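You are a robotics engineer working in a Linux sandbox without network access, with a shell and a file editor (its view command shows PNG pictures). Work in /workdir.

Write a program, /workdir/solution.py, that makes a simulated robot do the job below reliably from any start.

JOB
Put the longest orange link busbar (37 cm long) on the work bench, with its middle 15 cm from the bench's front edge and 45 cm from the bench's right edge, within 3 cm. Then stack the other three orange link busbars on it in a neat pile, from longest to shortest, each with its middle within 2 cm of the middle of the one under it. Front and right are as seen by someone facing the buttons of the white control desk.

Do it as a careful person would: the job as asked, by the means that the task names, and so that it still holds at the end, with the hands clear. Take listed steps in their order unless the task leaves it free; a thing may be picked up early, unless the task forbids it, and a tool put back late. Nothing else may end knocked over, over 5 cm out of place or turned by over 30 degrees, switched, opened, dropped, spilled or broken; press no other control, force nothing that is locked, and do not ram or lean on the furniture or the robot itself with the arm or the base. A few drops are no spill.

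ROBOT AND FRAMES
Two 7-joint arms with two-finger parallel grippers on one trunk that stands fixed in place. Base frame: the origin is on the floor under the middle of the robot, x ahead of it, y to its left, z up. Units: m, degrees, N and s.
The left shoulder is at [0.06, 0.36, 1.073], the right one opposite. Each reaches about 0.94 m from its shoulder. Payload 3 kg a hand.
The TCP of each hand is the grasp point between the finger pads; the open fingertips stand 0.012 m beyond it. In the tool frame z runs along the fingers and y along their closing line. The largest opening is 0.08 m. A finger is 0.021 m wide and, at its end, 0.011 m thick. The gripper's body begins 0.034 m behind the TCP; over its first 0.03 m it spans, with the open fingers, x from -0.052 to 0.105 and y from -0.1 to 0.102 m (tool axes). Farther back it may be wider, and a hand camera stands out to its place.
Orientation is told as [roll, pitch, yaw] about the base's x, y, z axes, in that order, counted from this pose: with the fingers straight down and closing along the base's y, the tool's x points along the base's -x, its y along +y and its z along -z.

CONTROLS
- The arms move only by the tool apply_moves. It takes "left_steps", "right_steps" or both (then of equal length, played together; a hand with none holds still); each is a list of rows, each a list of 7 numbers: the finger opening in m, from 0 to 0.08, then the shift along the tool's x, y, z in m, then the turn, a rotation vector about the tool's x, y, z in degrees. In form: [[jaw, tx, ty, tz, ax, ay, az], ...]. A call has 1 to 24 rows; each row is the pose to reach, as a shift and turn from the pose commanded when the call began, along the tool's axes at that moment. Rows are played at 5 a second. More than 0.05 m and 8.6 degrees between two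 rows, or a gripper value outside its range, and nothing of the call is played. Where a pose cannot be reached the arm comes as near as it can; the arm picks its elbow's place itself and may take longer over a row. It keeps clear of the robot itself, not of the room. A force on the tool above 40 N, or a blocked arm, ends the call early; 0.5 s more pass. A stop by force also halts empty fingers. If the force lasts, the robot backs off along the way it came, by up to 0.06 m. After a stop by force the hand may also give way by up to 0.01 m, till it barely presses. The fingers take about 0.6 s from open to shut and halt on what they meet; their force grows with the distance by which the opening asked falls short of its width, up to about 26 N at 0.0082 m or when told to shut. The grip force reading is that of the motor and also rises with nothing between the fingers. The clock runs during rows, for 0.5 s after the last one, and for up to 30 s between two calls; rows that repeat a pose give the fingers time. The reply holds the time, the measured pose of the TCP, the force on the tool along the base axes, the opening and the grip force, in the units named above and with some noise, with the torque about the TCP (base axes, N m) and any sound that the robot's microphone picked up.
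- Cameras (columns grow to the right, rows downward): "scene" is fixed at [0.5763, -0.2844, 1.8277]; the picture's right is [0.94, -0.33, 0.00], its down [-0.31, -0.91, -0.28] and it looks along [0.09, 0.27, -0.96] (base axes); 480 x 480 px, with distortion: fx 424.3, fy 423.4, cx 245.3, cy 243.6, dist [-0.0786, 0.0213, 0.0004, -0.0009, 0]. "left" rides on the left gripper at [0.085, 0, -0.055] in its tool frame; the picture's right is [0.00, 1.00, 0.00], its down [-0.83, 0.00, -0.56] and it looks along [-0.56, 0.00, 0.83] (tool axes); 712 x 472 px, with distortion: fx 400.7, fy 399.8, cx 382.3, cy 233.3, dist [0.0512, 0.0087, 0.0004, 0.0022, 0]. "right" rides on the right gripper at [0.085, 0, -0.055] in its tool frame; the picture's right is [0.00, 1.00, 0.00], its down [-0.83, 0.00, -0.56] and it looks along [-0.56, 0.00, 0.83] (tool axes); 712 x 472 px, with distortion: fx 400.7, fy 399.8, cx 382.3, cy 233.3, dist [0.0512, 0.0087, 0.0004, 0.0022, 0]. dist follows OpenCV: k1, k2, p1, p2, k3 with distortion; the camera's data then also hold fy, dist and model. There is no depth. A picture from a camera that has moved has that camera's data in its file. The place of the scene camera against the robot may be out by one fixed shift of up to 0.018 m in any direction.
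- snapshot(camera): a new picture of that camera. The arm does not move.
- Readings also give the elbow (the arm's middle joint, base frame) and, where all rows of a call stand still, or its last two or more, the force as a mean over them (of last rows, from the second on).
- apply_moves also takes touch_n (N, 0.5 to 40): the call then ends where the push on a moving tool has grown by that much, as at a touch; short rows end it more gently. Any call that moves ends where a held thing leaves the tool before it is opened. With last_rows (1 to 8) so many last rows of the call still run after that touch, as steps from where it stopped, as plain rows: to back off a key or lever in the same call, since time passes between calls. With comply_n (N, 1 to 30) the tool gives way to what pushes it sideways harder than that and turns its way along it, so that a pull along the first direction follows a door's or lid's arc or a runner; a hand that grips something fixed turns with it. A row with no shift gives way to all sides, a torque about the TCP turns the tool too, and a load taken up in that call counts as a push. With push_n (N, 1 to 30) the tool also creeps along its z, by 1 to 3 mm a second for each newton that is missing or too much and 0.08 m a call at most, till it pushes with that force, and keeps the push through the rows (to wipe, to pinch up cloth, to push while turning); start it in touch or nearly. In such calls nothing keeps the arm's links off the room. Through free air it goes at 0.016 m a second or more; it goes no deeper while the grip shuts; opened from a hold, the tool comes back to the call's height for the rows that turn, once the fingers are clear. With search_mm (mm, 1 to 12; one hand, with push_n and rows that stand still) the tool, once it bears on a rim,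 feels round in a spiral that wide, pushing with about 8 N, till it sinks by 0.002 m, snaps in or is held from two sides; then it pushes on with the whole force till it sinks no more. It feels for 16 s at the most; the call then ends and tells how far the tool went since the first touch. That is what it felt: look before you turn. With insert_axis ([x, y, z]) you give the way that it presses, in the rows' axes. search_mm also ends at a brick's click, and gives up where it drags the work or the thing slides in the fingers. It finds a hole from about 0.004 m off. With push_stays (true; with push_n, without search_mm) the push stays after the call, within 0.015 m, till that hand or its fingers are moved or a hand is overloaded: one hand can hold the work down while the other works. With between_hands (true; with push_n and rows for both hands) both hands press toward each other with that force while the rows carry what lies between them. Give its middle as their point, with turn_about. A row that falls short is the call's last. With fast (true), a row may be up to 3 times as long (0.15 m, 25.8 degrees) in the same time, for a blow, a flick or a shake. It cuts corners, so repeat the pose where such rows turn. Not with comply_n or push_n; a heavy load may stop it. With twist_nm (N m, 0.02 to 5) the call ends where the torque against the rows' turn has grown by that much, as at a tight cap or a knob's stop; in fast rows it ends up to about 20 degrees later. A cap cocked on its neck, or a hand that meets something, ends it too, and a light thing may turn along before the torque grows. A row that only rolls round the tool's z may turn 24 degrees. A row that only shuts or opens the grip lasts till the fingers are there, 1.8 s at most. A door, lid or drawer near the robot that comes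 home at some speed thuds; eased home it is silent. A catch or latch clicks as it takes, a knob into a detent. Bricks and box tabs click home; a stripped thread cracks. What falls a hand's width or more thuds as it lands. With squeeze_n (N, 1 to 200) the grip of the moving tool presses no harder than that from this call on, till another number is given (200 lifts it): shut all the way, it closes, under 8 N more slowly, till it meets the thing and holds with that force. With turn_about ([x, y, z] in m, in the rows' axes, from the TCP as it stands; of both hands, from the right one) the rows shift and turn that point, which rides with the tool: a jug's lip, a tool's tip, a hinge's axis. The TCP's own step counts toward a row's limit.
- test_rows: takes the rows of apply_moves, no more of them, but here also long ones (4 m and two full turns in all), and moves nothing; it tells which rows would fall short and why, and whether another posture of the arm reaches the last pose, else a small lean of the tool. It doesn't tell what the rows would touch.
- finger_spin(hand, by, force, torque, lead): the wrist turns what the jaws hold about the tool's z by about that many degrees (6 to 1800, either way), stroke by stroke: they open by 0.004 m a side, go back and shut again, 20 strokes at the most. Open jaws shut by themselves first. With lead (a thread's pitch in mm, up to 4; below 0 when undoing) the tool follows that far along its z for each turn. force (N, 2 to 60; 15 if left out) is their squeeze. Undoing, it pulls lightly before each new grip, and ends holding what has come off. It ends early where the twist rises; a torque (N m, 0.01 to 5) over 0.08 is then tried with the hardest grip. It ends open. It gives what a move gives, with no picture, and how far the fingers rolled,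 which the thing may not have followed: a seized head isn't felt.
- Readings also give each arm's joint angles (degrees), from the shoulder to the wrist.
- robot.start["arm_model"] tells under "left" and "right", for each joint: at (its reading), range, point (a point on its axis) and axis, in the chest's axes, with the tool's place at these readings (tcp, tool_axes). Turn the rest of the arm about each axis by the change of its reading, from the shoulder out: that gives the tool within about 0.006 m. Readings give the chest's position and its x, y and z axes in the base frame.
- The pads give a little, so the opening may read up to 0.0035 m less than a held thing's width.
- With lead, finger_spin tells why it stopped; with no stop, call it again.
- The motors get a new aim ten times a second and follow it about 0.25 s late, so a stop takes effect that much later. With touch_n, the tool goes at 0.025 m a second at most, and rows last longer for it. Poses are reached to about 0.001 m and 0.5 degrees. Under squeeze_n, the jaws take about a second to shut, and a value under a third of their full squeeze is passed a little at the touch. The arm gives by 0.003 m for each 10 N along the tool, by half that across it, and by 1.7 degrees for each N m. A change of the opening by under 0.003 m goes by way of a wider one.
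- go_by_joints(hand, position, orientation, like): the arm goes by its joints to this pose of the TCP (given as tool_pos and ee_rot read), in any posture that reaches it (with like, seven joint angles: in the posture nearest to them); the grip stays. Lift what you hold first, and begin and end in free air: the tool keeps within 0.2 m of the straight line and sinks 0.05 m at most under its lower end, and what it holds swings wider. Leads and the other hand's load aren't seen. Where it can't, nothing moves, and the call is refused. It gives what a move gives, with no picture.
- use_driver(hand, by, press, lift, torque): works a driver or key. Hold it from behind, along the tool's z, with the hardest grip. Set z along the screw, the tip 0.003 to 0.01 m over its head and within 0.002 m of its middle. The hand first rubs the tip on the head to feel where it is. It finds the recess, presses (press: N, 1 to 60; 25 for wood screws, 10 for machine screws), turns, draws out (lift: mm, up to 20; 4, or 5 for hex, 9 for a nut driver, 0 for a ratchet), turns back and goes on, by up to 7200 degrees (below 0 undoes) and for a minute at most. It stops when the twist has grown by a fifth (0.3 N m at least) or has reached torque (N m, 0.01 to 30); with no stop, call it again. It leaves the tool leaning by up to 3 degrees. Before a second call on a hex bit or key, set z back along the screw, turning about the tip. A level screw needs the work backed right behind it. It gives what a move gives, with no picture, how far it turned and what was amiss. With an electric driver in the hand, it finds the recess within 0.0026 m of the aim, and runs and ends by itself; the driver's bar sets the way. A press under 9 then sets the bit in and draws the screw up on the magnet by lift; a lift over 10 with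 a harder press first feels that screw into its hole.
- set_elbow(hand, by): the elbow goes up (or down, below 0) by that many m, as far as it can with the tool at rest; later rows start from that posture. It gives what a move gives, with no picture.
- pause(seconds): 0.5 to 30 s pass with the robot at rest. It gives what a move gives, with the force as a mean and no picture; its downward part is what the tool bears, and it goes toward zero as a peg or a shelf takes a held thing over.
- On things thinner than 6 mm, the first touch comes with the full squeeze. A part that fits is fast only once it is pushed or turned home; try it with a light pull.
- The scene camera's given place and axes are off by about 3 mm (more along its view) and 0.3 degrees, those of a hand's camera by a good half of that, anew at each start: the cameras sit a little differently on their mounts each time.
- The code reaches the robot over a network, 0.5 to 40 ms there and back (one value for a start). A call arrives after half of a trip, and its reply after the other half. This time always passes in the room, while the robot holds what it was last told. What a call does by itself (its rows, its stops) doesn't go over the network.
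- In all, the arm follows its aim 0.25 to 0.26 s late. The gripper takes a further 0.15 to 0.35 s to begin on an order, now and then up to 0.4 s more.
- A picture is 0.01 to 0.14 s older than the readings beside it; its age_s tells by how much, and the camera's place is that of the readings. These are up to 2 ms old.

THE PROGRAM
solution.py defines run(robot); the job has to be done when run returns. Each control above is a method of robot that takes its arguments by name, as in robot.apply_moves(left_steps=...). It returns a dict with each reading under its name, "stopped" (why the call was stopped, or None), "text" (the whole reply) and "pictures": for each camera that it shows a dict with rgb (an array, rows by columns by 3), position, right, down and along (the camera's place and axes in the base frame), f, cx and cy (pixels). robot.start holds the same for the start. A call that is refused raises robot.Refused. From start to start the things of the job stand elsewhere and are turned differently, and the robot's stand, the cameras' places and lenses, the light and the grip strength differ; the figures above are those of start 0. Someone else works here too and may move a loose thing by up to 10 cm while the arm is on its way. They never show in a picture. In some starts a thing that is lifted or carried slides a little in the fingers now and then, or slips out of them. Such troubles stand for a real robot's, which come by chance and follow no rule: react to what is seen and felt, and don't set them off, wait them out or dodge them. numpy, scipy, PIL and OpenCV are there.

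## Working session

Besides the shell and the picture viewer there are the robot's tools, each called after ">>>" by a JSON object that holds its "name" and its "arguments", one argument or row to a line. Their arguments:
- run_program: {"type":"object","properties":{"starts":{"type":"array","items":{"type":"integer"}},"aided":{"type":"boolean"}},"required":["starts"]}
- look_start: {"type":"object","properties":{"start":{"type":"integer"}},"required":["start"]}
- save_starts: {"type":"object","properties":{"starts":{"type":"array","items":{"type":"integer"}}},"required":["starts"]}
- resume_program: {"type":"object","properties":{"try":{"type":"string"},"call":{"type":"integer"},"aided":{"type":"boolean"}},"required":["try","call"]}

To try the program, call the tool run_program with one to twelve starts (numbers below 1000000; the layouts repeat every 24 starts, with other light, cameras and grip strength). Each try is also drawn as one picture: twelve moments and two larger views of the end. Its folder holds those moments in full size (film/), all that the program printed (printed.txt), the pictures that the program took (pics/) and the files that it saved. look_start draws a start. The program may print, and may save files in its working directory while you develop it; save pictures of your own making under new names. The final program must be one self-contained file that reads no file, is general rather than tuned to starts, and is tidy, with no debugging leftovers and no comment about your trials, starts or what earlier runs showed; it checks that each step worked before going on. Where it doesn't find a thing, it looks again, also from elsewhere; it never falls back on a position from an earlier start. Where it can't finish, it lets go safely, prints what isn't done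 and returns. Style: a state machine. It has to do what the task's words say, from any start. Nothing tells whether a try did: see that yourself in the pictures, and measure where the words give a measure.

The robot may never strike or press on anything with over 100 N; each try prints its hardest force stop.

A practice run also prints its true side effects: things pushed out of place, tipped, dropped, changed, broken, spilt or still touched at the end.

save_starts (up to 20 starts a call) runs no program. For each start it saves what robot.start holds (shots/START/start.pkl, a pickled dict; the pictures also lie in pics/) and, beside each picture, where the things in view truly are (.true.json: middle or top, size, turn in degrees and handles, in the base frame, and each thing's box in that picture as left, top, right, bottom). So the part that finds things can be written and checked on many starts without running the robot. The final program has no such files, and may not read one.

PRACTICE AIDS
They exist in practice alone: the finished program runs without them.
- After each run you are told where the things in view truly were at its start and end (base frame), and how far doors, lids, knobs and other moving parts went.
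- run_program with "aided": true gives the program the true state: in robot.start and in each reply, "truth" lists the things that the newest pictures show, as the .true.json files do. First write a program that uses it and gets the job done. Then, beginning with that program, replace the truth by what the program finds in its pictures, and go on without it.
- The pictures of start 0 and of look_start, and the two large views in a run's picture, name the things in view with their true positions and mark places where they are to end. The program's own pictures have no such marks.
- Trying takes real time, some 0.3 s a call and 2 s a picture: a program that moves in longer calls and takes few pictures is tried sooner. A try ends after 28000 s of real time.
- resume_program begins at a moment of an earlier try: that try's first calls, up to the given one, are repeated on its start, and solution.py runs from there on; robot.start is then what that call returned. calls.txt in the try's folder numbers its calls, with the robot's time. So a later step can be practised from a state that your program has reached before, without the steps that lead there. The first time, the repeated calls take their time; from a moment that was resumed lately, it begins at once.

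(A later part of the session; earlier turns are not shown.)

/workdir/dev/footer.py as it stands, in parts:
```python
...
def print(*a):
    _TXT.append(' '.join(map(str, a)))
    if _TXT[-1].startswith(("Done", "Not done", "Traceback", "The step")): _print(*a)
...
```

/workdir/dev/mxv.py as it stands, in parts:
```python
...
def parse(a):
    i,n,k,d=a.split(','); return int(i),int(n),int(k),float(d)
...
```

View /workdir/dev/m.png

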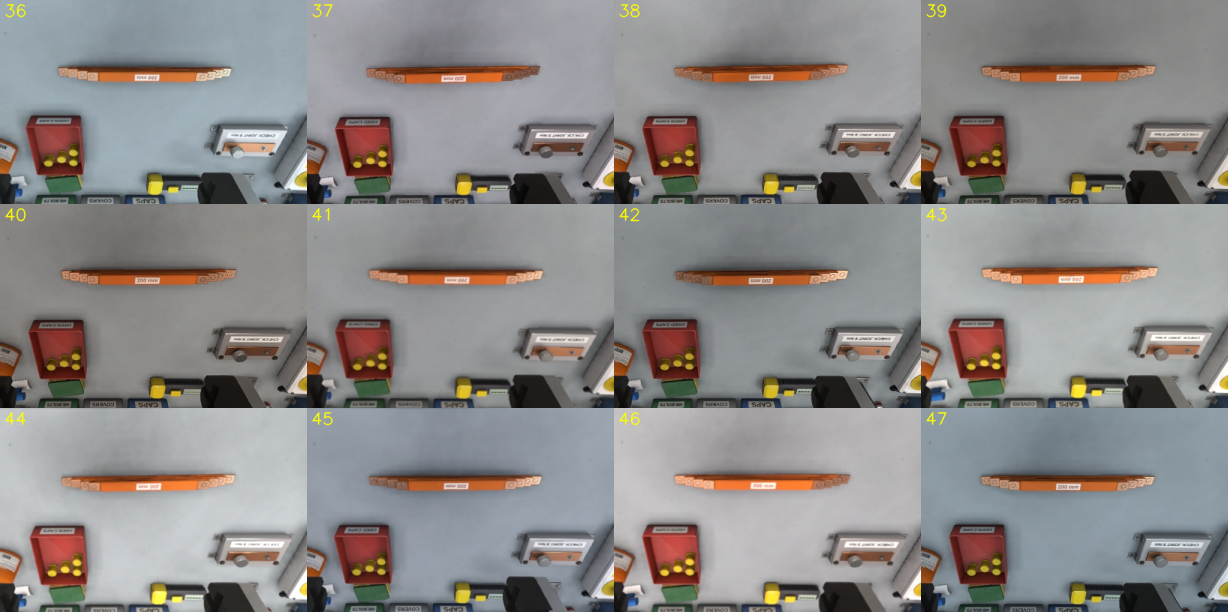

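>>> {"name": "run_program", "arguments": {
  "starts": [48,49,50,51,52,53,54,55,56,57,58,59]
}}

```text
start 48: the program ran to its end; ended at 290 s after 166 calls; force stops 0; side effects: none; picture: runs/029_start48/film.png
truly, at the start (base frame, m): link busbar middle [0.655, -0.248, 0.864], turned -90.0 degrees; link busbar middle [0.837, -0.149, 0.864], turned -47.0 degrees; link busbar middle [0.68, 0.2, 0.864], turned -90.0 degrees; link busbar middle [0.792, 0.216, 0.864], turned 90.0 degrees; main switch middle [0.915, 0.266, 0.927], turned to 90.0 degrees (shut 0.0, open 90.0); mode switch middle [0.915, 0.331, 0.927], turned to 0.0 degrees (shut 0.0, open 90.0); vacuum switch middle [0.915, 0.396, 0.927], turned to 0.0 degrees (shut 0.0, open 90.0); used cap bin middle [0.965, -0.37, 0.882], turned -90.0 degrees; used port cap middle [0.985, -0.332, 0.875], turned -90.0 degrees; degreaser bottle trigger middle [0.965, -0.557, 1.04], turned to -0.0 degrees (shut 0.0, open 20.0)
truly, at the end (base frame, m): link busbar middle [0.76, -0.163, 0.864], turned -89.0 degrees; bench front strip top [0.745, 0.59, 0.86], turned -90.0 degrees; link busbar middle [0.76, -0.163, 0.872], turned -89.0 degrees; link busbar middle [0.761, -0.163, 0.88], turned -89.0 degrees; link busbar middle [0.76, -0.163, 0.888], turned 90.0 degrees
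truly, parts that move: main switch turns from 0 (shut) to 90 (open) degrees: 90 at the start, 90 to 90 on the way, 90 at the end; mode switch turns from 0 (shut) to 90 (open) degrees: 0 at the start, 0 to 0 on the way, 0 at the end; vacuum switch turns from 0 (shut) to 90 (open) degrees: 0 at the start, 0 to 0 on the way, 0 at the end; degreaser bottle trigger turns from 0 (shut) to 20 (open) degrees: -0 at the start, -0 to -0 on the way, -0 at the end; scanner button slides from 0 (shut) to 3 (open) mm: -0 at the start, -0 to -0 on the way, -0 at the end; swing across button slides from 0 (shut) to 4 (open) mm: -0 at the start, -0 to -0 on the way, -0 at the end; emergency stop button slides from 0 (shut) to 8 (open) mm: 0 at the start, 0 to 0 on the way, 0 at the end; reset button slides from 0 (shut) to 4 (open) mm: -0 at the start, -0 to -0 on the way, -0 at the end
Done: the four busbars are piled at the spot, from longest to shortest.

start 49: the program ran to its end; ended at 258 s after 151 calls; force stops 0; side effects: none; picture: runs/029_start49/film.png
truly, at the start (base frame, m): link busbar middle [0.536, -0.114, 0.864], turned -90.0 degrees; link busbar middle [0.71, -0.073, 0.864], turned 121.0 degrees; link busbar middle [0.58, 0.25, 0.864], turned -90.0 degrees; link busbar middle [0.647, 0.31, 0.864], turned 86.0 degrees; main switch middle [0.815, 0.316, 0.927], turned to 90.0 degrees (shut 0.0, open 90.0); mode switch middle [0.815, 0.381, 0.927], turned to 0.0 degrees (shut 0.0, open 90.0); vacuum switch middle [0.815, 0.446, 0.927], turned to 0.0 degrees (shut 0.0, open 90.0); used port cap middle [0.885, -0.282, 0.875], turned -90.0 degrees; used cap bin middle [0.865, -0.32, 0.882], turned -90.0 degrees; used port cap middle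 [0.911, -0.316, 0.875], turned -90.0 degrees; swing across button middle [0.815, 0.505, 0.923], slid to -0.0 (shut 0.0, open 0.004); used port cap middle [0.923, -0.285, 0.875], turned -90.0 degrees; knurled nut middle [0.86, 0.125, 0.901], turned -90.0 degrees; emergency stop button middle [0.938, 0.321, 0.944], slid to 0.0 (shut 0.0, open 0.008); used port cap middle [0.925, -0.353, 0.875], turned -90.0 degrees; degreaser bottle middle [0.88, -0.48, 0.972], turned 60.0 degrees
truly, at the end (base frame, m): link busbar middle [0.658, -0.114, 0.864], turned -90.0 degrees; bench front strip top [0.645, 0.64, 0.86], turned -90.0 degrees; link busbar middle [0.659, -0.112, 0.872], turned 90.0 degrees; link busbar middle [0.66, -0.112, 0.88], turned -90.0 degrees; link busbar middle [0.659, -0.112, 0.888], turned 90.0 degrees
truly, parts that move: main switch turns from 0 (shut) to 90 (open) degrees: 90 at the start, 90 to 90 on the way, 90 at the end; mode switch turns from 0 (shut) to 90 (open) degrees: 0 at the start, 0 to 0 on the way, 0 at the end; vacuum switch turns from 0 (shut) to 90 (open) degrees: 0 at the start, 0 to 0 on the way, 0 at the end; swing across button slides from 0 (shut) to 4 (open) mm: -0 at the start, -0 to -0 on the way, -0 at the end; emergency stop button slides from 0 (shut) to 8 (open) mm: 0 at the start, 0 to 0 on the way, 0 at the end; degreaser bottle trigger turns from 0 (shut) to 20 (open) degrees: -0 at the start, -0 to -0 on the way, -0 at the end; scanner button slides from 0 (shut) to 3 (open) mm: -0 at the start, -0 to -0 on the way, -0 at the end; reset button slides from 0 (shut) to 4 (open) mm: -0 at the start, -0 to -0 on the way, -0 at the end
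Done: the four busbars are piled at the spot, from longest to shortest.

start 50: the program ran to its end; ended at 300 s after 173 calls; force stops 0; side effects: none; picture: runs/029_start50/film.png
truly, at the start (base frame, m): link busbar middle [0.591, -0.226, 0.864], turned -90.0 degrees; link busbar middle [0.767, -0.166, 0.864], turned 96.0 degrees; link busbar middle [0.632, 0.232, 0.864], turned 92.0 degrees; link busbar middle [0.73, 0.25, 0.864], turned -90.0 degrees; main switch middle [0.865, 0.316, 0.927], turned to 90.0 degrees (shut 0.0, open 90.0); mode switch middle [0.865, 0.381, 0.927], turned to 0.0 degrees (shut 0.0, open 90.0); vacuum switch middle [0.865, 0.446, 0.927], turned to 0.0 degrees (shut 0.0, open 90.0); knurled nut middle [0.91, 0.125, 0.901], turned -90.0 degrees; used cap bin middle [0.915, -0.32, 0.882], turned -90.0 degrees; used port cap middle [0.935, -0.282, 0.875], turned -90.0 degrees; emergency stop button middle [0.988, 0.321, 0.944], slid to 0.0 (shut 0.0, open 0.008); reset button middle [0.947, 0.45, 0.923], slid to -0.0 (shut 0.0, open 0.004); lower button middle [0.865, 0.56, 0.923], slid to -0.0 (shut 0.0, open 0.004)
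truly, at the end (base frame, m): link busbar middle [0.706, -0.118, 0.864], turned -89.0 degrees; bench front strip top [0.695, 0.64, 0.86], turned -90.0 degrees; link busbar middle [0.706, -0.119, 0.872], turned 91.0 degrees; link busbar middle [0.706, -0.119, 0.88], turned 91.0 degrees; link busbar middle [0.706, -0.118, 0.888], turned -89.0 degrees
truly, parts that move: main switch turns from 0 (shut) to 90 (open) degrees: 90 at the start, 90 to 90 on the way, 90 at the end; mode switch turns from 0 (shut) to 90 (open) degrees: 0 at the start, 0 to 0 on the way, 0 at the end; vacuum switch turns from 0 (shut) to 90 (open) degrees: 0 at the start, 0 to 0 on the way, 0 at the end; emergency stop button slides from 0 (shut) to 8 (open) mm: 0 at the start, 0 to 0 on the way, 0 at the end; reset button slides from 0 (shut) to 4 (open) mm: -0 at the start, -0 to -0 on the way, -0 at the end; lower button slides from 0 (shut) to 4 (open) mm: -0 at the start, -0 to -0 on the way, -0 at the end; scanner button slides from 0 (shut) to 3 (open) mm: -0 at the start, -0 to -0 on the way, -0 at the end; degreaser bottle trigger turns from 0 (shut) to 20 (open) degrees: -0 at the start, -0 to -0 on the way, -0 at the end
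The bar slipped out of the fingers.
The bar slipped out of the fingers.
The bar slipped out of the fingers.
The bar slipped out of the fingers.
Done: the four busbars are piled at the spot, from longest to shortest.

start 51: the program ran to its end; ended at 375 s after 218 calls; force stops 0; side effects: none; picture: runs/029_start51/film.png
truly, at the start (base frame, m): link busbar middle [0.589, -0.175, 0.864], turned -90.0 degrees; link busbar middle [0.75, -0.104, 0.864], turned 86.0 degrees; link busbar middle [0.63, 0.2, 0.864], turned -90.0 degrees; link busbar middle [0.692, 0.207, 0.864], turned -98.0 degrees; main switch middle [0.865, 0.266, 0.927], turned to 90.0 degrees (shut 0.0, open 90.0); mode switch middle [0.865, 0.331, 0.927], turned to 0.0 degrees (shut 0.0, open 90.0); knurled nut middle [0.91, 0.075, 0.901], turned -90.0 degrees; vacuum switch middle [0.865, 0.396, 0.927], turned to 0.0 degrees (shut 0.0, open 90.0); emergency stop button middle [0.988, 0.271, 0.944], slid to 0.0 (shut 0.0, open 0.008); swing across button middle [0.865, 0.455, 0.923], slid to -0.0 (shut 0.0, open 0.004); cordless nutrunner middle [1.08, 0.14, 0.986], turned -90.0 degrees; speed switch middle [1.0, 0.344, 0.927], turned to 0.0 degrees (shut 0.0, open 90.0)
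truly, at the end (base frame, m): link busbar middle [0.708, -0.164, 0.864], turned -90.0 degrees; bench front strip top [0.695, 0.59, 0.86], turned -90.0 degrees; link busbar middle [0.708, -0.16, 0.872], turned 91.0 degrees; link busbar middle [0.709, -0.162, 0.88], turned -89.0 degrees; link busbar middle [0.709, -0.164, 0.888], turned -89.0 degrees
truly, parts that move: main switch turns from 0 (shut) to 90 (open) degrees: 90 at the start, 90 to 90 on the way, 90 at the end; mode switch turns from 0 (shut) to 90 (open) degrees: 0 at the start, 0 to 0 on the way, 0 at the end; vacuum switch turns from 0 (shut) to 90 (open) degrees: 0 at the start, 0 to 0 on the way, 0 at the end; emergency stop button slides from 0 (shut) to 8 (open) mm: 0 at the start, 0 to 0 on the way, 0 at the end; swing across button slides from 0 (shut) to 4 (open) mm: -0 at the start, -0 to -0 on the way, -0 at the end; speed switch turns from 0 (shut) to 90 (open) degrees: 0 at the start, 0 to 0 on the way, 0 at the end; scanner button slides from 0 (shut) to 3 (open) mm: -0 at the start, -0 to -0 on the way, -0 at the end; reset button slides from 0 (shut) to 4 (open) mm: -0 at the start, -0 to -0 on the way, -0 at the end
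No grip: the bar is not where it was seen before.
The bar slipped out of the fingers.
The bar slipped out of the fingers.
The bar slipped out of the fingers.
The bar slipped out of the fingers.
Done: the four busbars are piled at the spot, from longest to shortest.

start 52: the program ran to its end; ended at 248 s after 141 calls; force stops 0; side effects: none; picture: runs/029_start52/film.png
truly, at the start (base frame, m): link busbar middle [0.59, -0.188, 0.864], turned -90.0 degrees; link busbar middle [0.785, -0.085, 0.864], turned -121.0 degrees; link busbar middle [0.63, 0.25, 0.864], turned -90.0 degrees; link busbar middle [0.73, 0.25, 0.864], turned -90.0 degrees; main switch middle [0.865, 0.316, 0.927], turned to 90.0 degrees (shut 0.0, open 90.0); mode switch middle [0.865, 0.381, 0.927], turned to 0.0 degrees (shut 0.0, open 90.0); vacuum switch middle [0.865, 0.446, 0.927], turned to 0.0 degrees (shut 0.0, open 90.0); knurled nut middle [0.91, 0.125, 0.901], turned -90.0 degrees; emergency stop button middle [0.988, 0.321, 0.944], slid to 0.0 (shut 0.0, open 0.008)
truly, at the end (base frame, m): link busbar middle [0.706, -0.113, 0.864], turned -90.0 degrees; bench front strip top [0.695, 0.64, 0.86], turned -90.0 degrees; link busbar middle [0.707, -0.114, 0.872], turned -90.0 degrees; link busbar middle [0.707, -0.114, 0.88], turned -90.0 degrees; link busbar middle [0.707, -0.113, 0.888], turned -90.0 degrees
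truly, parts that move: main switch turns from 0 (shut) to 90 (open) degrees: 90 at the start, 90 to 90 on the way, 90 at the end; mode switch turns from 0 (shut) to 90 (open) degrees: 0 at the start, 0 to 0 on the way, 0 at the end; vacuum switch turns from 0 (shut) to 90 (open) degrees: 0 at the start, 0 to 0 on the way, 0 at the end; emergency stop button slides from 0 (shut) to 8 (open) mm: 0 at the start, 0 to 0 on the way, 0 at the end; scanner button slides from 0 (shut) to 3 (open) mm: -0 at the start, -0 to -0 on the way, -0 at the end; teal pack release button turns from 0 (shut) to 8 (open) degrees: -0 at the start, -0 to -0 on the way, -0 at the end; degreaser bottle trigger turns from 0 (shut) to 20 (open) degrees: -0 at the start, -0 to -0 on the way, -0 at the end; swing across button slides from 0 (shut) to 4 (open) mm: -0 at the start, -0 to -0 on the way, -0 at the end
No grip: the bar is not where it was seen before.
Done: the four busbars are piled at the spot, from longest to shortest.

start 53: the program ran to its end; ended at 331 s after 191 calls; force stops 0; side effects: none; picture: runs/029_start53/film.png
truly, at the start (base frame, m): link busbar middle [0.589, -0.155, 0.864], turned -90.0 degrees; bench front strip top [0.695, 0.59, 0.86], turned -90.0 degrees; link busbar middle [0.788, -0.149, 0.864], turned 143.0 degrees; link busbar middle [0.623, 0.233, 0.864], turned -61.0 degrees; link busbar middle [0.73, 0.2, 0.864], turned -90.0 degrees; main switch middle [0.865, 0.266, 0.927], turned to 90.0 degrees (shut 0.0, open 90.0); mode switch middle [0.865, 0.331, 0.927], turned to 0.0 degrees (shut 0.0, open 90.0); vacuum switch middle [0.865, 0.396, 0.927], turned to 0.0 degrees (shut 0.0, open 90.0); swing across button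 middle [0.865, 0.455, 0.923], slid to -0.0 (shut 0.0, open 0.004); lower button middle [0.865, 0.51, 0.923], slid to -0.0 (shut 0.0, open 0.004); reset button middle [0.947, 0.4, 0.923], slid to -0.0 (shut 0.0, open 0.004); emergency stop button middle [0.988, 0.271, 0.944], slid to 0.0 (shut 0.0, open 0.008); knurled nut middle [0.91, 0.075, 0.901], turned -90.0 degrees; swing square button middle [0.935, 0.455, 0.923], slid to -0.0 (shut 0.0, open 0.004); speed switch middle [1.0, 0.344, 0.927], turned to 0.0 degrees (shut 0.0, open 90.0)
truly, at the end (base frame, m): link busbar middle [0.709, -0.163, 0.864], turned -90.0 degrees; bench front strip top [0.695, 0.59, 0.86], turned -90.0 degrees; link busbar middle [0.709, -0.164, 0.872], turned 90.0 degrees; link busbar middle [0.709, -0.164, 0.88], turned -89.0 degrees; link busbar middle [0.71, -0.164, 0.888], turned -90.0 degrees
truly, parts that move: main switch turns from 0 (shut) to 90 (open) degrees: 90 at the start, 90 to 90 on the way, 90 at the end; mode switch turns from 0 (shut) to 90 (open) degrees: 0 at the start, 0 to 0 on the way, 0 at the end; vacuum switch turns from 0 (shut) to 90 (open) degrees: 0 at the start, 0 to 0 on the way, 0 at the end; swing across button slides from 0 (shut) to 4 (open) mm: -0 at the start, -0 to -0 on the way, -0 at the end; lower button slides from 0 (shut) to 4 (open) mm: -0 at the start, -0 to -0 on the way, -0 at the end; reset button slides from 0 (shut) to 4 (open) mm: -0 at the start, -0 to -0 on the way, -0 at the end; emergency stop button slides from 0 (shut) to 8 (open) mm: 0 at the start, 0 to 0 on the way, 0 at the end; swing square button slides from 0 (shut) to 4 (open) mm: -0 at the start, -0 to -0 on the way, -0 at the end
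No grip: the bar is not where it was seen before.
The bar slipped out of the fingers.
The bar slipped out of the fingers.
Done: the four busbars are piled at the spot, from longest to shortest.

start 54: the program ran to its end; ended at 198 s after 113 calls; force stops 0; side effects: none; picture: runs/029_start54/film.png
truly, at the start (base frame, m): link busbar middle [0.542, -0.247, 0.864], turned -90.0 degrees; link busbar middle [0.746, -0.185, 0.864], turned -87.0 degrees; link busbar middle [0.58, 0.2, 0.864], turned -90.0 degrees; link busbar middle [0.673, 0.263, 0.864], turned -103.0 degrees; main switch middle [0.815, 0.266, 0.927], turned to 90.0 degrees (shut 0.0, open 90.0); mode switch middle [0.815, 0.331, 0.927], turned to 0.0 degrees (shut 0.0, open 90.0); knurled nut middle [0.86, 0.075, 0.901], turned -90.0 degrees; vacuum switch middle [0.815, 0.396, 0.927], turned to 0.0 degrees (shut 0.0, open 90.0); used cap bin middle [0.865, -0.37, 0.882], turned -90.0 degrees; used port cap middle [0.885, -0.332, 0.875], turned -90.0 degrees; swing across button middle [0.815, 0.455, 0.923], slid to -0.0 (shut 0.0, open 0.004); emergency stop button middle [0.938, 0.271, 0.944], slid to 0.0 (shut 0.0, open 0.008)
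truly, at the end (base frame, m): link busbar middle [0.656, -0.162, 0.864], turned -90.0 degrees; bench front strip top [0.645, 0.59, 0.86], turned -90.0 degrees; link busbar middle [0.656, -0.162, 0.872], turned -90.0 degrees; link busbar middle [0.656, -0.162, 0.88], turned -90.0 degrees; link busbar middle [0.656, -0.161, 0.888], turned -89.0 degrees
truly, parts that move: main switch turns from 0 (shut) to 90 (open) degrees: 90 at the start, 90 to 90 on the way, 90 at the end; mode switch turns from 0 (shut) to 90 (open) degrees: 0 at the start, 0 to 0 on the way, 0 at the end; vacuum switch turns from 0 (shut) to 90 (open) degrees: 0 at the start, 0 to 0 on the way, 0 at the end; swing across button slides from 0 (shut) to 4 (open) mm: -0 at the start, -0 to -0 on the way, -0 at the end; emergency stop button slides from 0 (shut) to 8 (open) mm: 0 at the start, 0 to 0 on the way, 0 at the end; scanner button slides from 0 (shut) to 3 (open) mm: -0 at the start, -0 to -0 on the way, -0 at the end; degreaser bottle trigger turns from 0 (shut) to 20 (open) degrees: -0 at the start, -0 to -0 on the way, -0 at the end; reset button slides from 0 (shut) to 4 (open) mm: -0 at the start, -0 to -0 on the way, -0 at the end
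Done: the four busbars are piled at the spot, from longest to shortest.

start 55: the program ran to its end; ended at 279 s after 160 calls; force stops 0; side effects: none; picture: runs/029_start55/film.png
truly, at the start (base frame, m): link busbar middle [0.65, -0.2, 0.864], turned -90.0 degrees; bench front strip top [0.745, 0.59, 0.86], turned -90.0 degrees; link busbar middle [0.86, -0.163, 0.864], turned 155.0 degrees; link busbar middle [0.68, 0.2, 0.864], turned -90.0 degrees; link busbar middle [0.78, 0.2, 0.864], turned -90.0 degrees; main switch middle [0.915, 0.266, 0.927], turned to 90.0 degrees (shut 0.0, open 90.0); mode switch middle [0.915, 0.331, 0.927], turned to 0.0 degrees (shut 0.0, open 90.0)
truly, at the end (base frame, m): link busbar middle [0.758, -0.159, 0.864], turned -90.0 degrees; bench front strip top [0.745, 0.59, 0.86], turned -90.0 degrees; link busbar middle [0.758, -0.158, 0.872], turned 90.0 degrees; link busbar middle [0.759, -0.159, 0.88], turned -90.0 degrees; link busbar middle [0.759, -0.158, 0.888], turned -90.0 degrees
truly, parts that move: main switch turns from 0 (shut) to 90 (open) degrees: 90 at the start, 90 to 90 on the way, 90 at the end; mode switch turns from 0 (shut) to 90 (open) degrees: 0 at the start, 0 to 0 on the way, 0 at the end; scanner button slides from 0 (shut) to 3 (open) mm: -0 at the start, -0 to -0 on the way, -0 at the end; degreaser bottle trigger turns from 0 (shut) to 20 (open) degrees: -0 at the start, -0 to -0 on the way, -0 at the end; vacuum switch turns from 0 (shut) to 90 (open) degrees: 0 at the start, 0 to 0 on the way, 0 at the end; swing across button slides from 0 (shut) to 4 (open) mm: -0 at the start, -0 to -0 on the way, -0 at the end; emergency stop button slides from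 0 (shut) to 8 (open) mm: 0 at the start, 0 to 0 on the way, 0 at the end; reset button slides from 0 (shut) to 4 (open) mm: -0 at the start, -0 to -0 on the way, -0 at the end
No grip: the bar is not where it was seen before.
Done: the four busbars are piled at the spot, from longest to shortest.

start 56: the program ran to its end; ended at 232 s after 133 calls; force stops 0; side effects: none; picture: runs/029_start56/film.png
truly, at the start (base frame, m): link busbar middle [0.544, -0.063, 0.864], turned -90.0 degrees; link busbar middle [0.74, -0.2, 0.864], turned -90.0 degrees; link busbar middle [0.58, 0.2, 0.864], turned -90.0 degrees; link busbar middle [0.685, 0.187, 0.864], turned -91.0 degrees; main switch middle [0.815, 0.266, 0.927], turned to 90.0 degrees (shut 0.0, open 90.0); mode switch middle [0.815, 0.331, 0.927], turned to 0.0 degrees (shut 0.0, open 90.0); vacuum switch middle [0.815, 0.396, 0.927], turned to 0.0 degrees (shut 0.0, open 90.0); used cap bin middle [0.865, -0.37, 0.882], turned -90.0 degrees; used port cap middle [0.885, -0.332, 0.875], turned -90.0 degrees; swing across button middle [0.815, 0.455, 0.923], slid to -0.0 (shut 0.0, open 0.004); knurled nut middle [0.86, 0.075, 0.901], turned -90.0 degrees; degreaser bottle trigger middle [0.865, -0.557, 1.04], turned to -0.0 degrees (shut 0.0, open 20.0); used port cap middle [0.911, -0.366, 0.875], turned -90.0 degrees; used port cap middle [0.923, -0.335, 0.875], turned -90.0 degrees
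truly, at the end (base frame, m): link busbar middle [0.657, -0.166, 0.864], turned -90.0 degrees; bench front strip top [0.645, 0.59, 0.86], turned -90.0 degrees; link busbar middle [0.658, -0.166, 0.872], turned -90.0 degrees; link busbar middle [0.659, -0.165, 0.88], turned -90.0 degrees; link busbar middle [0.659, -0.169, 0.888], turned -90.0 degrees
truly, parts that move: main switch turns from 0 (shut) to 90 (open) degrees: 90 at the start, 90 to 90 on the way, 90 at the end; mode switch turns from 0 (shut) to 90 (open) degrees: 0 at the start, 0 to 0 on the way, 0 at the end; vacuum switch turns from 0 (shut) to 90 (open) degrees: 0 at the start, 0 to 0 on the way, 0 at the end; swing across button slides from 0 (shut) to 4 (open) mm: -0 at the start, -0 to -0 on the way, -0 at the end; degreaser bottle trigger turns from 0 (shut) to 20 (open) degrees: -0 at the start, -0 to -0 on the way, -0 at the end; scanner button slides from 0 (shut) to 3 (open) mm: -0 at the start, -0 to -0 on the way, -0 at the end; emergency stop button slides from 0 (shut) to 8 (open) mm: 0 at the start, 0 to 0 on the way, 0 at the end; reset button slides from 0 (shut) to 4 (open) mm: -0 at the start, -0 to -0 on the way, -0 at the end
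No grip: the bar is not where it was seen before.
Done: the four busbars are piled at the spot, from longest to shortest.

start 57: the program ran to its end; ended at 239 s after 140 calls; force stops 0; side effects: none; picture: runs/029_start57/film.png
truly, at the start (base frame, m): link busbar middle [0.598, -0.221, 0.864], turned -90.0 degrees; link busbar middle [0.787, -0.076, 0.864], turned -86.0 degrees; link busbar middle [0.63, 0.2, 0.864], turned -90.0 degrees; link busbar middle [0.737, 0.216, 0.864], turned 56.0 degrees; main switch middle [0.865, 0.266, 0.927], turned to 90.0 degrees (shut 0.0, open 90.0); mode switch middle [0.865, 0.331, 0.927], turned to 0.0 degrees (shut 0.0, open 90.0); knurled nut middle [0.91, 0.075, 0.901], turned -90.0 degrees; emergency stop button middle [0.988, 0.271, 0.944], slid to 0.0 (shut 0.0, open 0.008); reset button middle [0.947, 0.4, 0.923], slid to -0.0 (shut 0.0, open 0.004); lower button middle [0.865, 0.51, 0.923], slid to -0.0 (shut 0.0, open 0.004); used cap bin middle [0.915, -0.37, 0.882], turned -90.0 degrees; used port cap middle [0.935, -0.332, 0.875], turned -90.0 degrees; speed switch middle [1.0, 0.344, 0.927], turned to 0.0 degrees (shut 0.0, open 90.0); used port cap middle [0.961, -0.366, 0.875], turned -90.0 degrees; used port cap middle [0.973, -0.335, 0.875], turned -90.0 degrees; degreaser bottle middle [0.93, -0.53, 0.972], turned 60.0 degrees
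truly, at the end (base frame, m): link busbar middle [0.706, -0.158, 0.864], turned -89.0 degrees; bench front strip top [0.695, 0.59, 0.86], turned -90.0 degrees; link busbar middle [0.707, -0.159, 0.872], turned -90.0 degrees; link busbar middle [0.708, -0.157, 0.88], turned -90.0 degrees; link busbar middle [0.708, -0.157, 0.888], turned 90.0 degrees
truly, parts that move: main switch turns from 0 (shut) to 90 (open) degrees: 90 at the start, 90 to 90 on the way, 90 at the end; mode switch turns from 0 (shut) to 90 (open) degrees: 0 at the start, 0 to 0 on the way, 0 at the end; emergency stop button slides from 0 (shut) to 8 (open) mm: 0 at the start, 0 to 0 on the way, 0 at the end; reset button slides from 0 (shut) to 4 (open) mm: -0 at the start, -0 to -0 on the way, -0 at the end; lower button slides from 0 (shut) to 4 (open) mm: -0 at the start, -0 to -0 on the way, -0 at the end; speed switch turns from 0 (shut) to 90 (open) degrees: 0 at the start, 0 to 0 on the way, 0 at the end; scanner button slides from 0 (shut) to 3 (open) mm: -0 at the start, -0 to -0 on the way, -0 at the end; vacuum switch turns from 0 (shut) to 90 (open) degrees: 0 at the start, 0 to 0 on the way, 0 at the end
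No grip: the bar is not where it was seen before.
Done: the four busbars are piled at the spot, from longest to shortest.

start 58: the program ran to its end; ended at 259 s after 151 calls; force stops 0; side effects: none; picture: runs/029_start58/film.png
truly, at the start (base frame, m): link busbar middle [0.613, -0.158, 0.864], turned -90.0 degrees; link busbar middle [0.797, -0.235, 0.864], turned -91.0 degrees; link busbar middle [0.63, 0.2, 0.864], turned -90.0 degrees; link busbar middle [0.717, 0.226, 0.864], turned -109.0 degrees; main switch middle [0.865, 0.266, 0.927], turned to 90.0 degrees (shut 0.0, open 90.0); mode switch middle [0.865, 0.331, 0.927], turned to 0.0 degrees (shut 0.0, open 90.0); used cap bin middle [0.915, -0.37, 0.882], turned -90.0 degrees; used port cap middle [0.935, -0.332, 0.875], turned -90.0 degrees
truly, at the end (base frame, m): link busbar middle [0.706, -0.168, 0.864], turned -90.0 degrees; bench front strip top [0.695, 0.59, 0.86], turned -90.0 degrees; link busbar middle [0.706, -0.168, 0.872], turned -89.0 degrees; link busbar middle [0.706, -0.167, 0.88], turned -89.0 degrees; link busbar middle [0.706, -0.169, 0.888], turned -89.0 degrees
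truly, parts that move: main switch turns from 0 (shut) to 90 (open) degrees: 90 at the start, 90 to 90 on the way, 90 at the end; mode switch turns from 0 (shut) to 90 (open) degrees: 0 at the start, 0 to 0 on the way, 0 at the end; scanner button slides from 0 (shut) to 3 (open) mm: -0 at the start, -0 to -0 on the way, -0 at the end; vacuum switch turns from 0 (shut) to 90 (open) degrees: 0 at the start, 0 to 0 on the way, 0 at the end; swing across button slides from 0 (shut) to 4 (open) mm: -0 at the start, -0 to -0 on the way, -0 at the end; emergency stop button slides from 0 (shut) to 8 (open) mm: 0 at the start, 0 to 0 on the way, 0 at the end; reset button slides from 0 (shut) to 4 (open) mm: -0 at the start, -0 to -0 on the way, -0 at the end; speed switch turns from 0 (shut) to 90 (open) degrees: 0 at the start, 0 to 0 on the way, 0 at the end
No grip: the bar is not where it was seen before.
The bar slipped out of the fingers.
The bar slipped out of the fingers.
Done: the four busbars are piled at the spot, from longest to shortest.

start 59: the program ran to its end; ended at 268 s after 159 calls; force stops 0; side effects: none; picture: runs/029_start59/film.png
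truly, at the start (base frame, m): link busbar middle [0.648, -0.235, 0.864], turned -90.0 degrees; bench front strip top [0.745, 0.59, 0.86], turned -90.0 degrees; link busbar middle [0.848, -0.15, 0.864], turned 54.0 degrees; link busbar middle [0.68, 0.2, 0.864], turned -90.0 degrees; link busbar middle [0.788, 0.258, 0.864], turned -96.0 degrees; main switch middle [0.915, 0.266, 0.927], turned to 90.0 degrees (shut 0.0, open 90.0); mode switch middle [0.915, 0.331, 0.927], turned to 0.0 degrees (shut 0.0, open 90.0); vacuum switch middle [0.915, 0.396, 0.927], turned to 0.0 degrees (shut 0.0, open 90.0); swing across button middle [0.915, 0.455, 0.923], slid to -0.0 (shut 0.0, open 0.004); knurled nut middle [0.96, 0.075, 0.901], turned -90.0 degrees
truly, at the end (base frame, m): link busbar middle [0.755, -0.167, 0.864], turned -90.0 degrees; bench front strip top [0.745, 0.59, 0.86], turned -90.0 degrees; link busbar middle [0.755, -0.167, 0.872], turned 90.0 degrees; link busbar middle [0.755, -0.168, 0.88], turned -90.0 degrees; link busbar middle [0.755, -0.167, 0.888], turned -90.0 degrees
truly, parts that move: main switch turns from 0 (shut) to 90 (open) degrees: 90 at the start, 90 to 90 on the way, 90 at the end; mode switch turns from 0 (shut) to 90 (open) degrees: 0 at the start, 0 to 0 on the way, 0 at the end; vacuum switch turns from 0 (shut) to 90 (open) degrees: 0 at the start, 0 to 0 on the way, 0 at the end; swing across button slides from 0 (shut) to 4 (open) mm: -0 at the start, -0 to -0 on the way, -0 at the end; scanner button slides from 0 (shut) to 3 (open) mm: -0 at the start, -0 to -0 on the way, -0 at the end; emergency stop button slides from 0 (shut) to 8 (open) mm: 0 at the start, 0 to 0 on the way, 0 at the end; reset button slides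 from 0 (shut) to 4 (open) mm: -0 at the start, -0 to -0 on the way, -0 at the end; lower button slides from 0 (shut) to 4 (open) mm: -0 at the start, -0 to -0 on the way, -0 at the end
No grip: the bar is not where it was seen before.
Done: the four busbars are piled at the spot, from longest to shortest.
```

```bash
cd /workdir && cmp solution.py dev/sol_028.py && echo same && python3 -c "import ast;ast.parse(open('solution.py').read());print('ok')" && wc -l solution.py && ls runs | tail -15 && ls runs/029_start48 && grep -nE "open\(|truth|pickle|imwrite|\.save" solution.py | head
```

```text
same
ok
1275 solution.py
028_start45
028_start46
028_start47
029_start48
029_start49
029_start50
029_start51
029_start52
029_start53
029_start54
029_start55
029_start56
029_start57
029_start58
029_start59
calls.txt
film
film.png
pics
printed.txt
solution.py
```

```bash
cd /workdir && ls runs/029_start48/film && for d in runs/029_start*; do cmp -s $d/solution.py solution.py && s=same || s=DIFF; echo "$d $s slips=$(grep -ci slip $d/printed.txt) :: $(tail -1 $d/printed.txt)"; done; python3 -c "
from PIL import Image
print(Image.open('runs/029_start48/film.png').size)"
```

```text
00_0s.png
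01_31s.png
02_50s.png
03_67s.png
04_88s.png
05_107s.png
06_121s.png
07_144s.png
08_178s.png
09_212s.png
10_251s.png
11_290s.png
runs/029_start48 same slips=0 :: Done: the four busbars are piled at the spot, from longest to shortest.
runs/029_start49 same slips=0 :: Done: the four busbars are piled at the spot, from longest to shortest.
runs/029_start50 same slips=4 :: Done: the four busbars are piled at the spot, from longest to shortest.
runs/029_start51 same slips=4 :: Done: the four busbars are piled at the spot, from longest to shortest.
runs/029_start52 same slips=0 :: Done: the four busbars are piled at the spot, from longest to shortest.
runs/029_start53 same slips=2 :: Done: the four busbars are piled at the spot, from longest to shortest.
runs/029_start54 same slips=0 :: Done: the four busbars are piled at the spot, from longest to shortest.
runs/029_start55 same slips=0 :: Done: the four busbars are piled at the spot, from longest to shortest.
runs/029_start56 same slips=0 :: Done: the four busbars are piled at the spot, from longest to shortest.
runs/029_start57 same slips=0 :: Done: the four busbars are piled at the spot, from longest to shortest.
runs/029_start58 same slips=2 :: Done: the four busbars are piled at the spot, from longest to shortest.
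runs/029_start59 same slips=0 :: Done: the four busbars are piled at the spot, from longest to shortest.
(1280, 1000)
```

View /workdir/runs/029_start50/film.png

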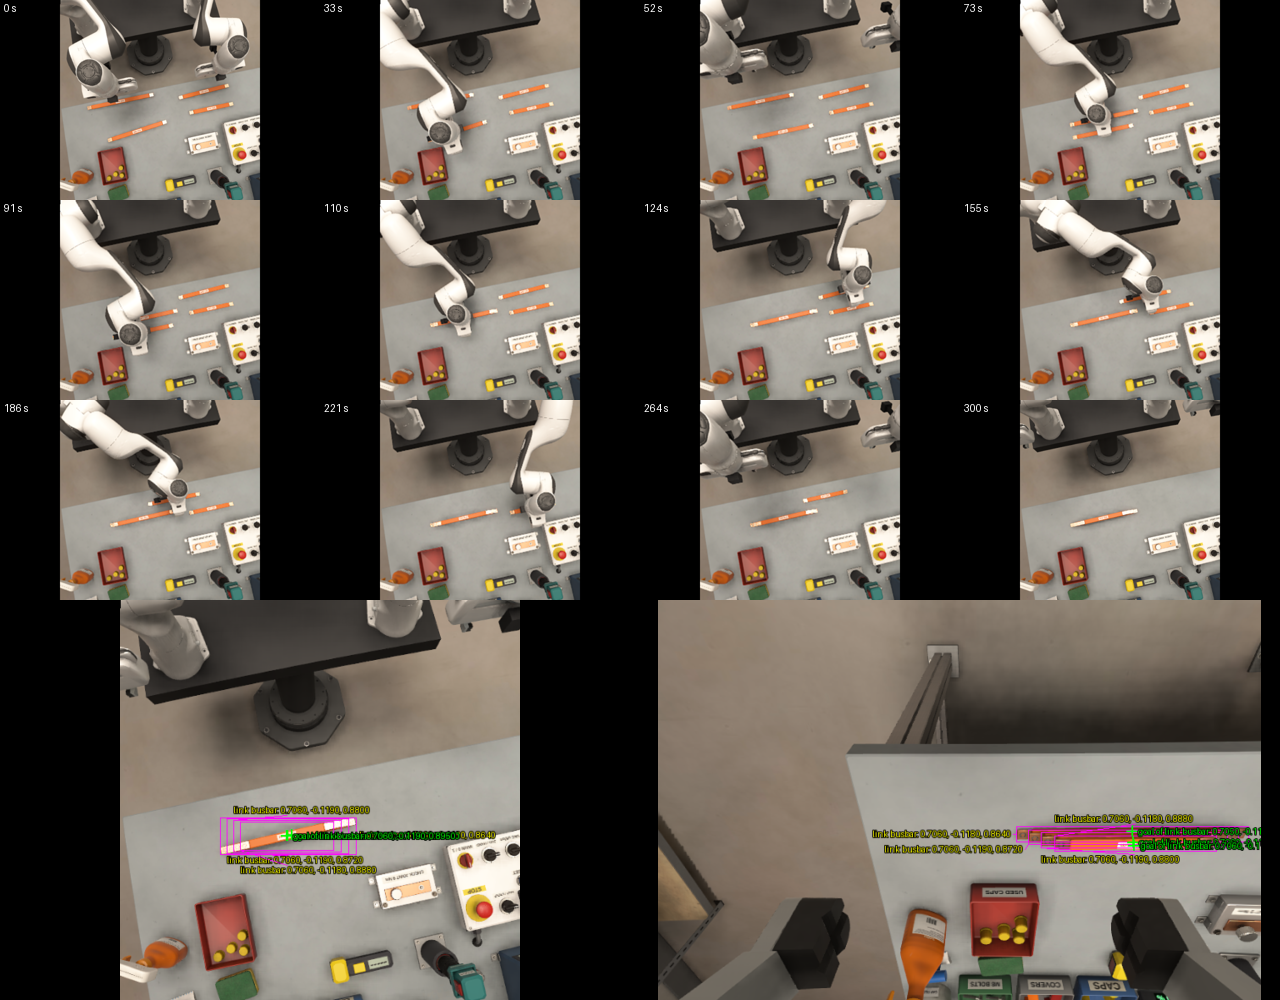

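```bash
cd /workdir && python3 -c "
from PIL import Image, ImageDraw
import glob
ds=sorted(glob.glob('runs/029_start*'))
W=400
m=Image.new('RGB',(W*4,W*3))
for i,d in enumerate(ds):
    f=sorted(glob.glob(d+'/film/*.png'))[-1]
    im=Image.open(f).convert('RGB').resize((W,W))
    ImageDraw.Draw(im).text((5,5),d.split('_')[-1],fill=(255,255,0))
    m.paste(im,((i%4)*W,(i//4)*W))
m.save('dev/ends_029.png')"
```

```text
(no output)
```

View /workdir/dev/ends_029.png

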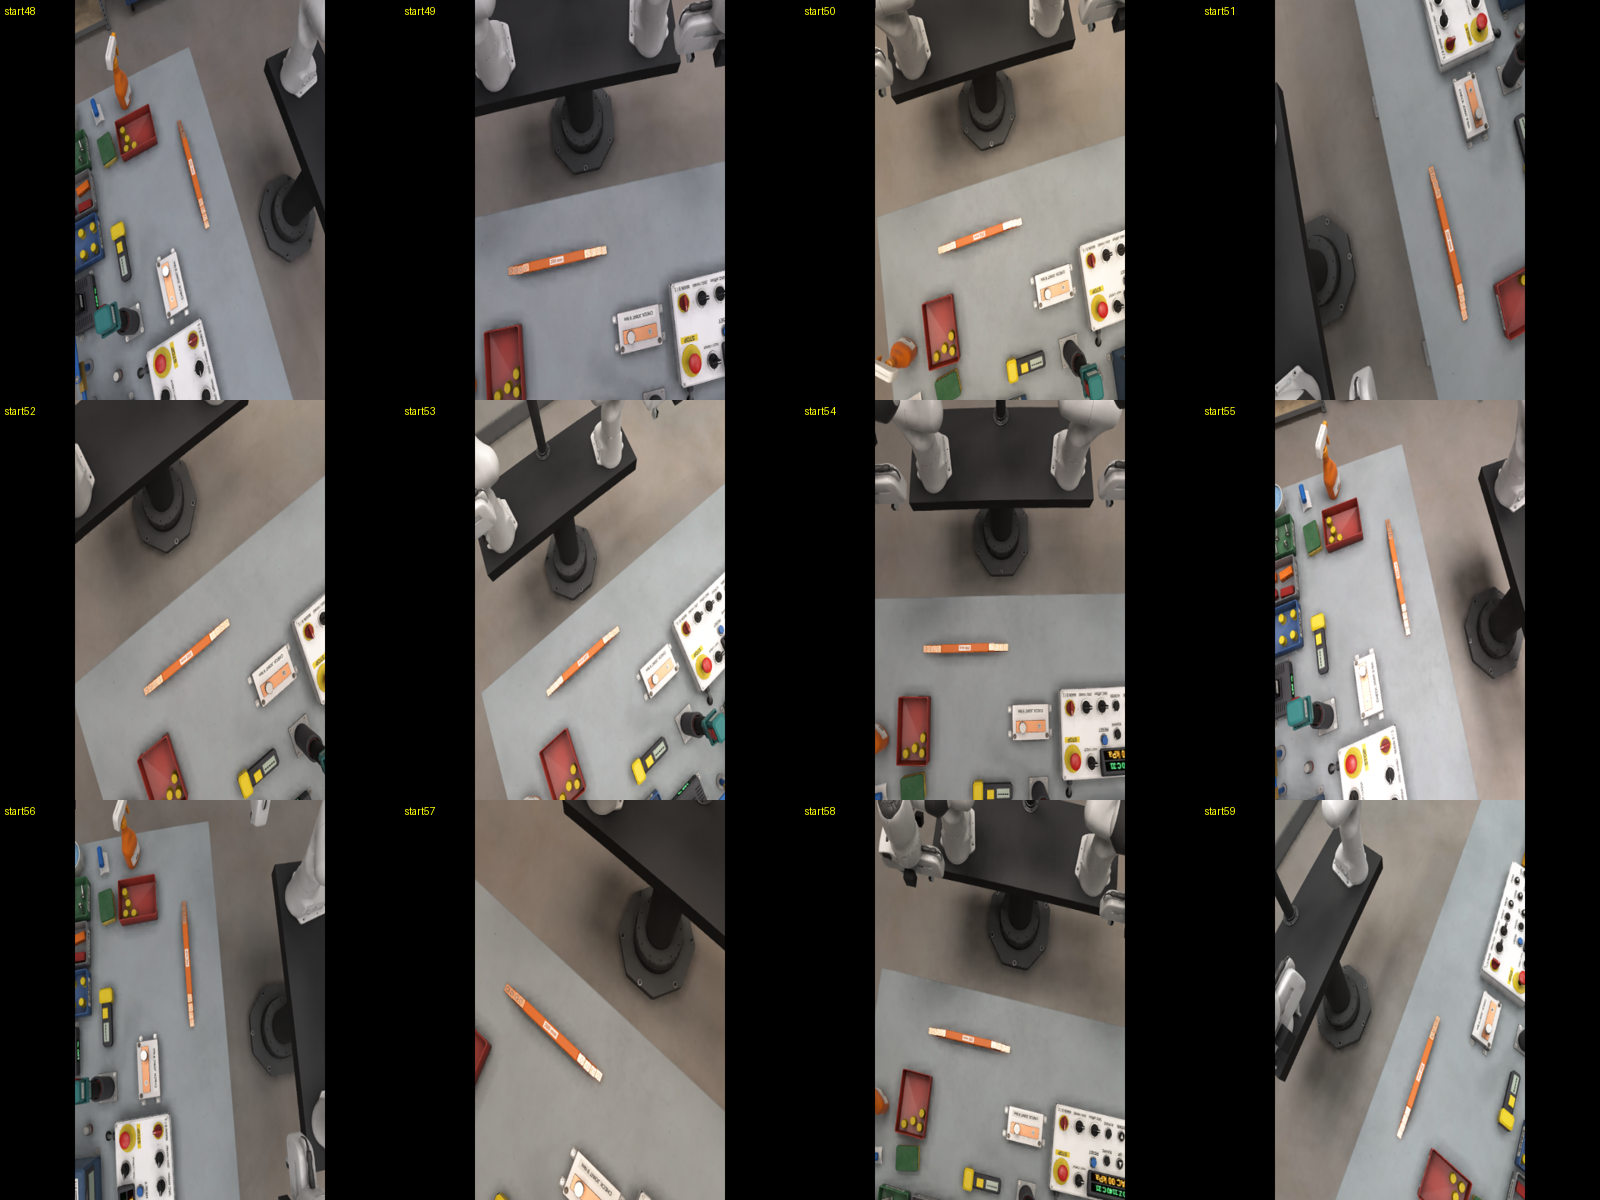

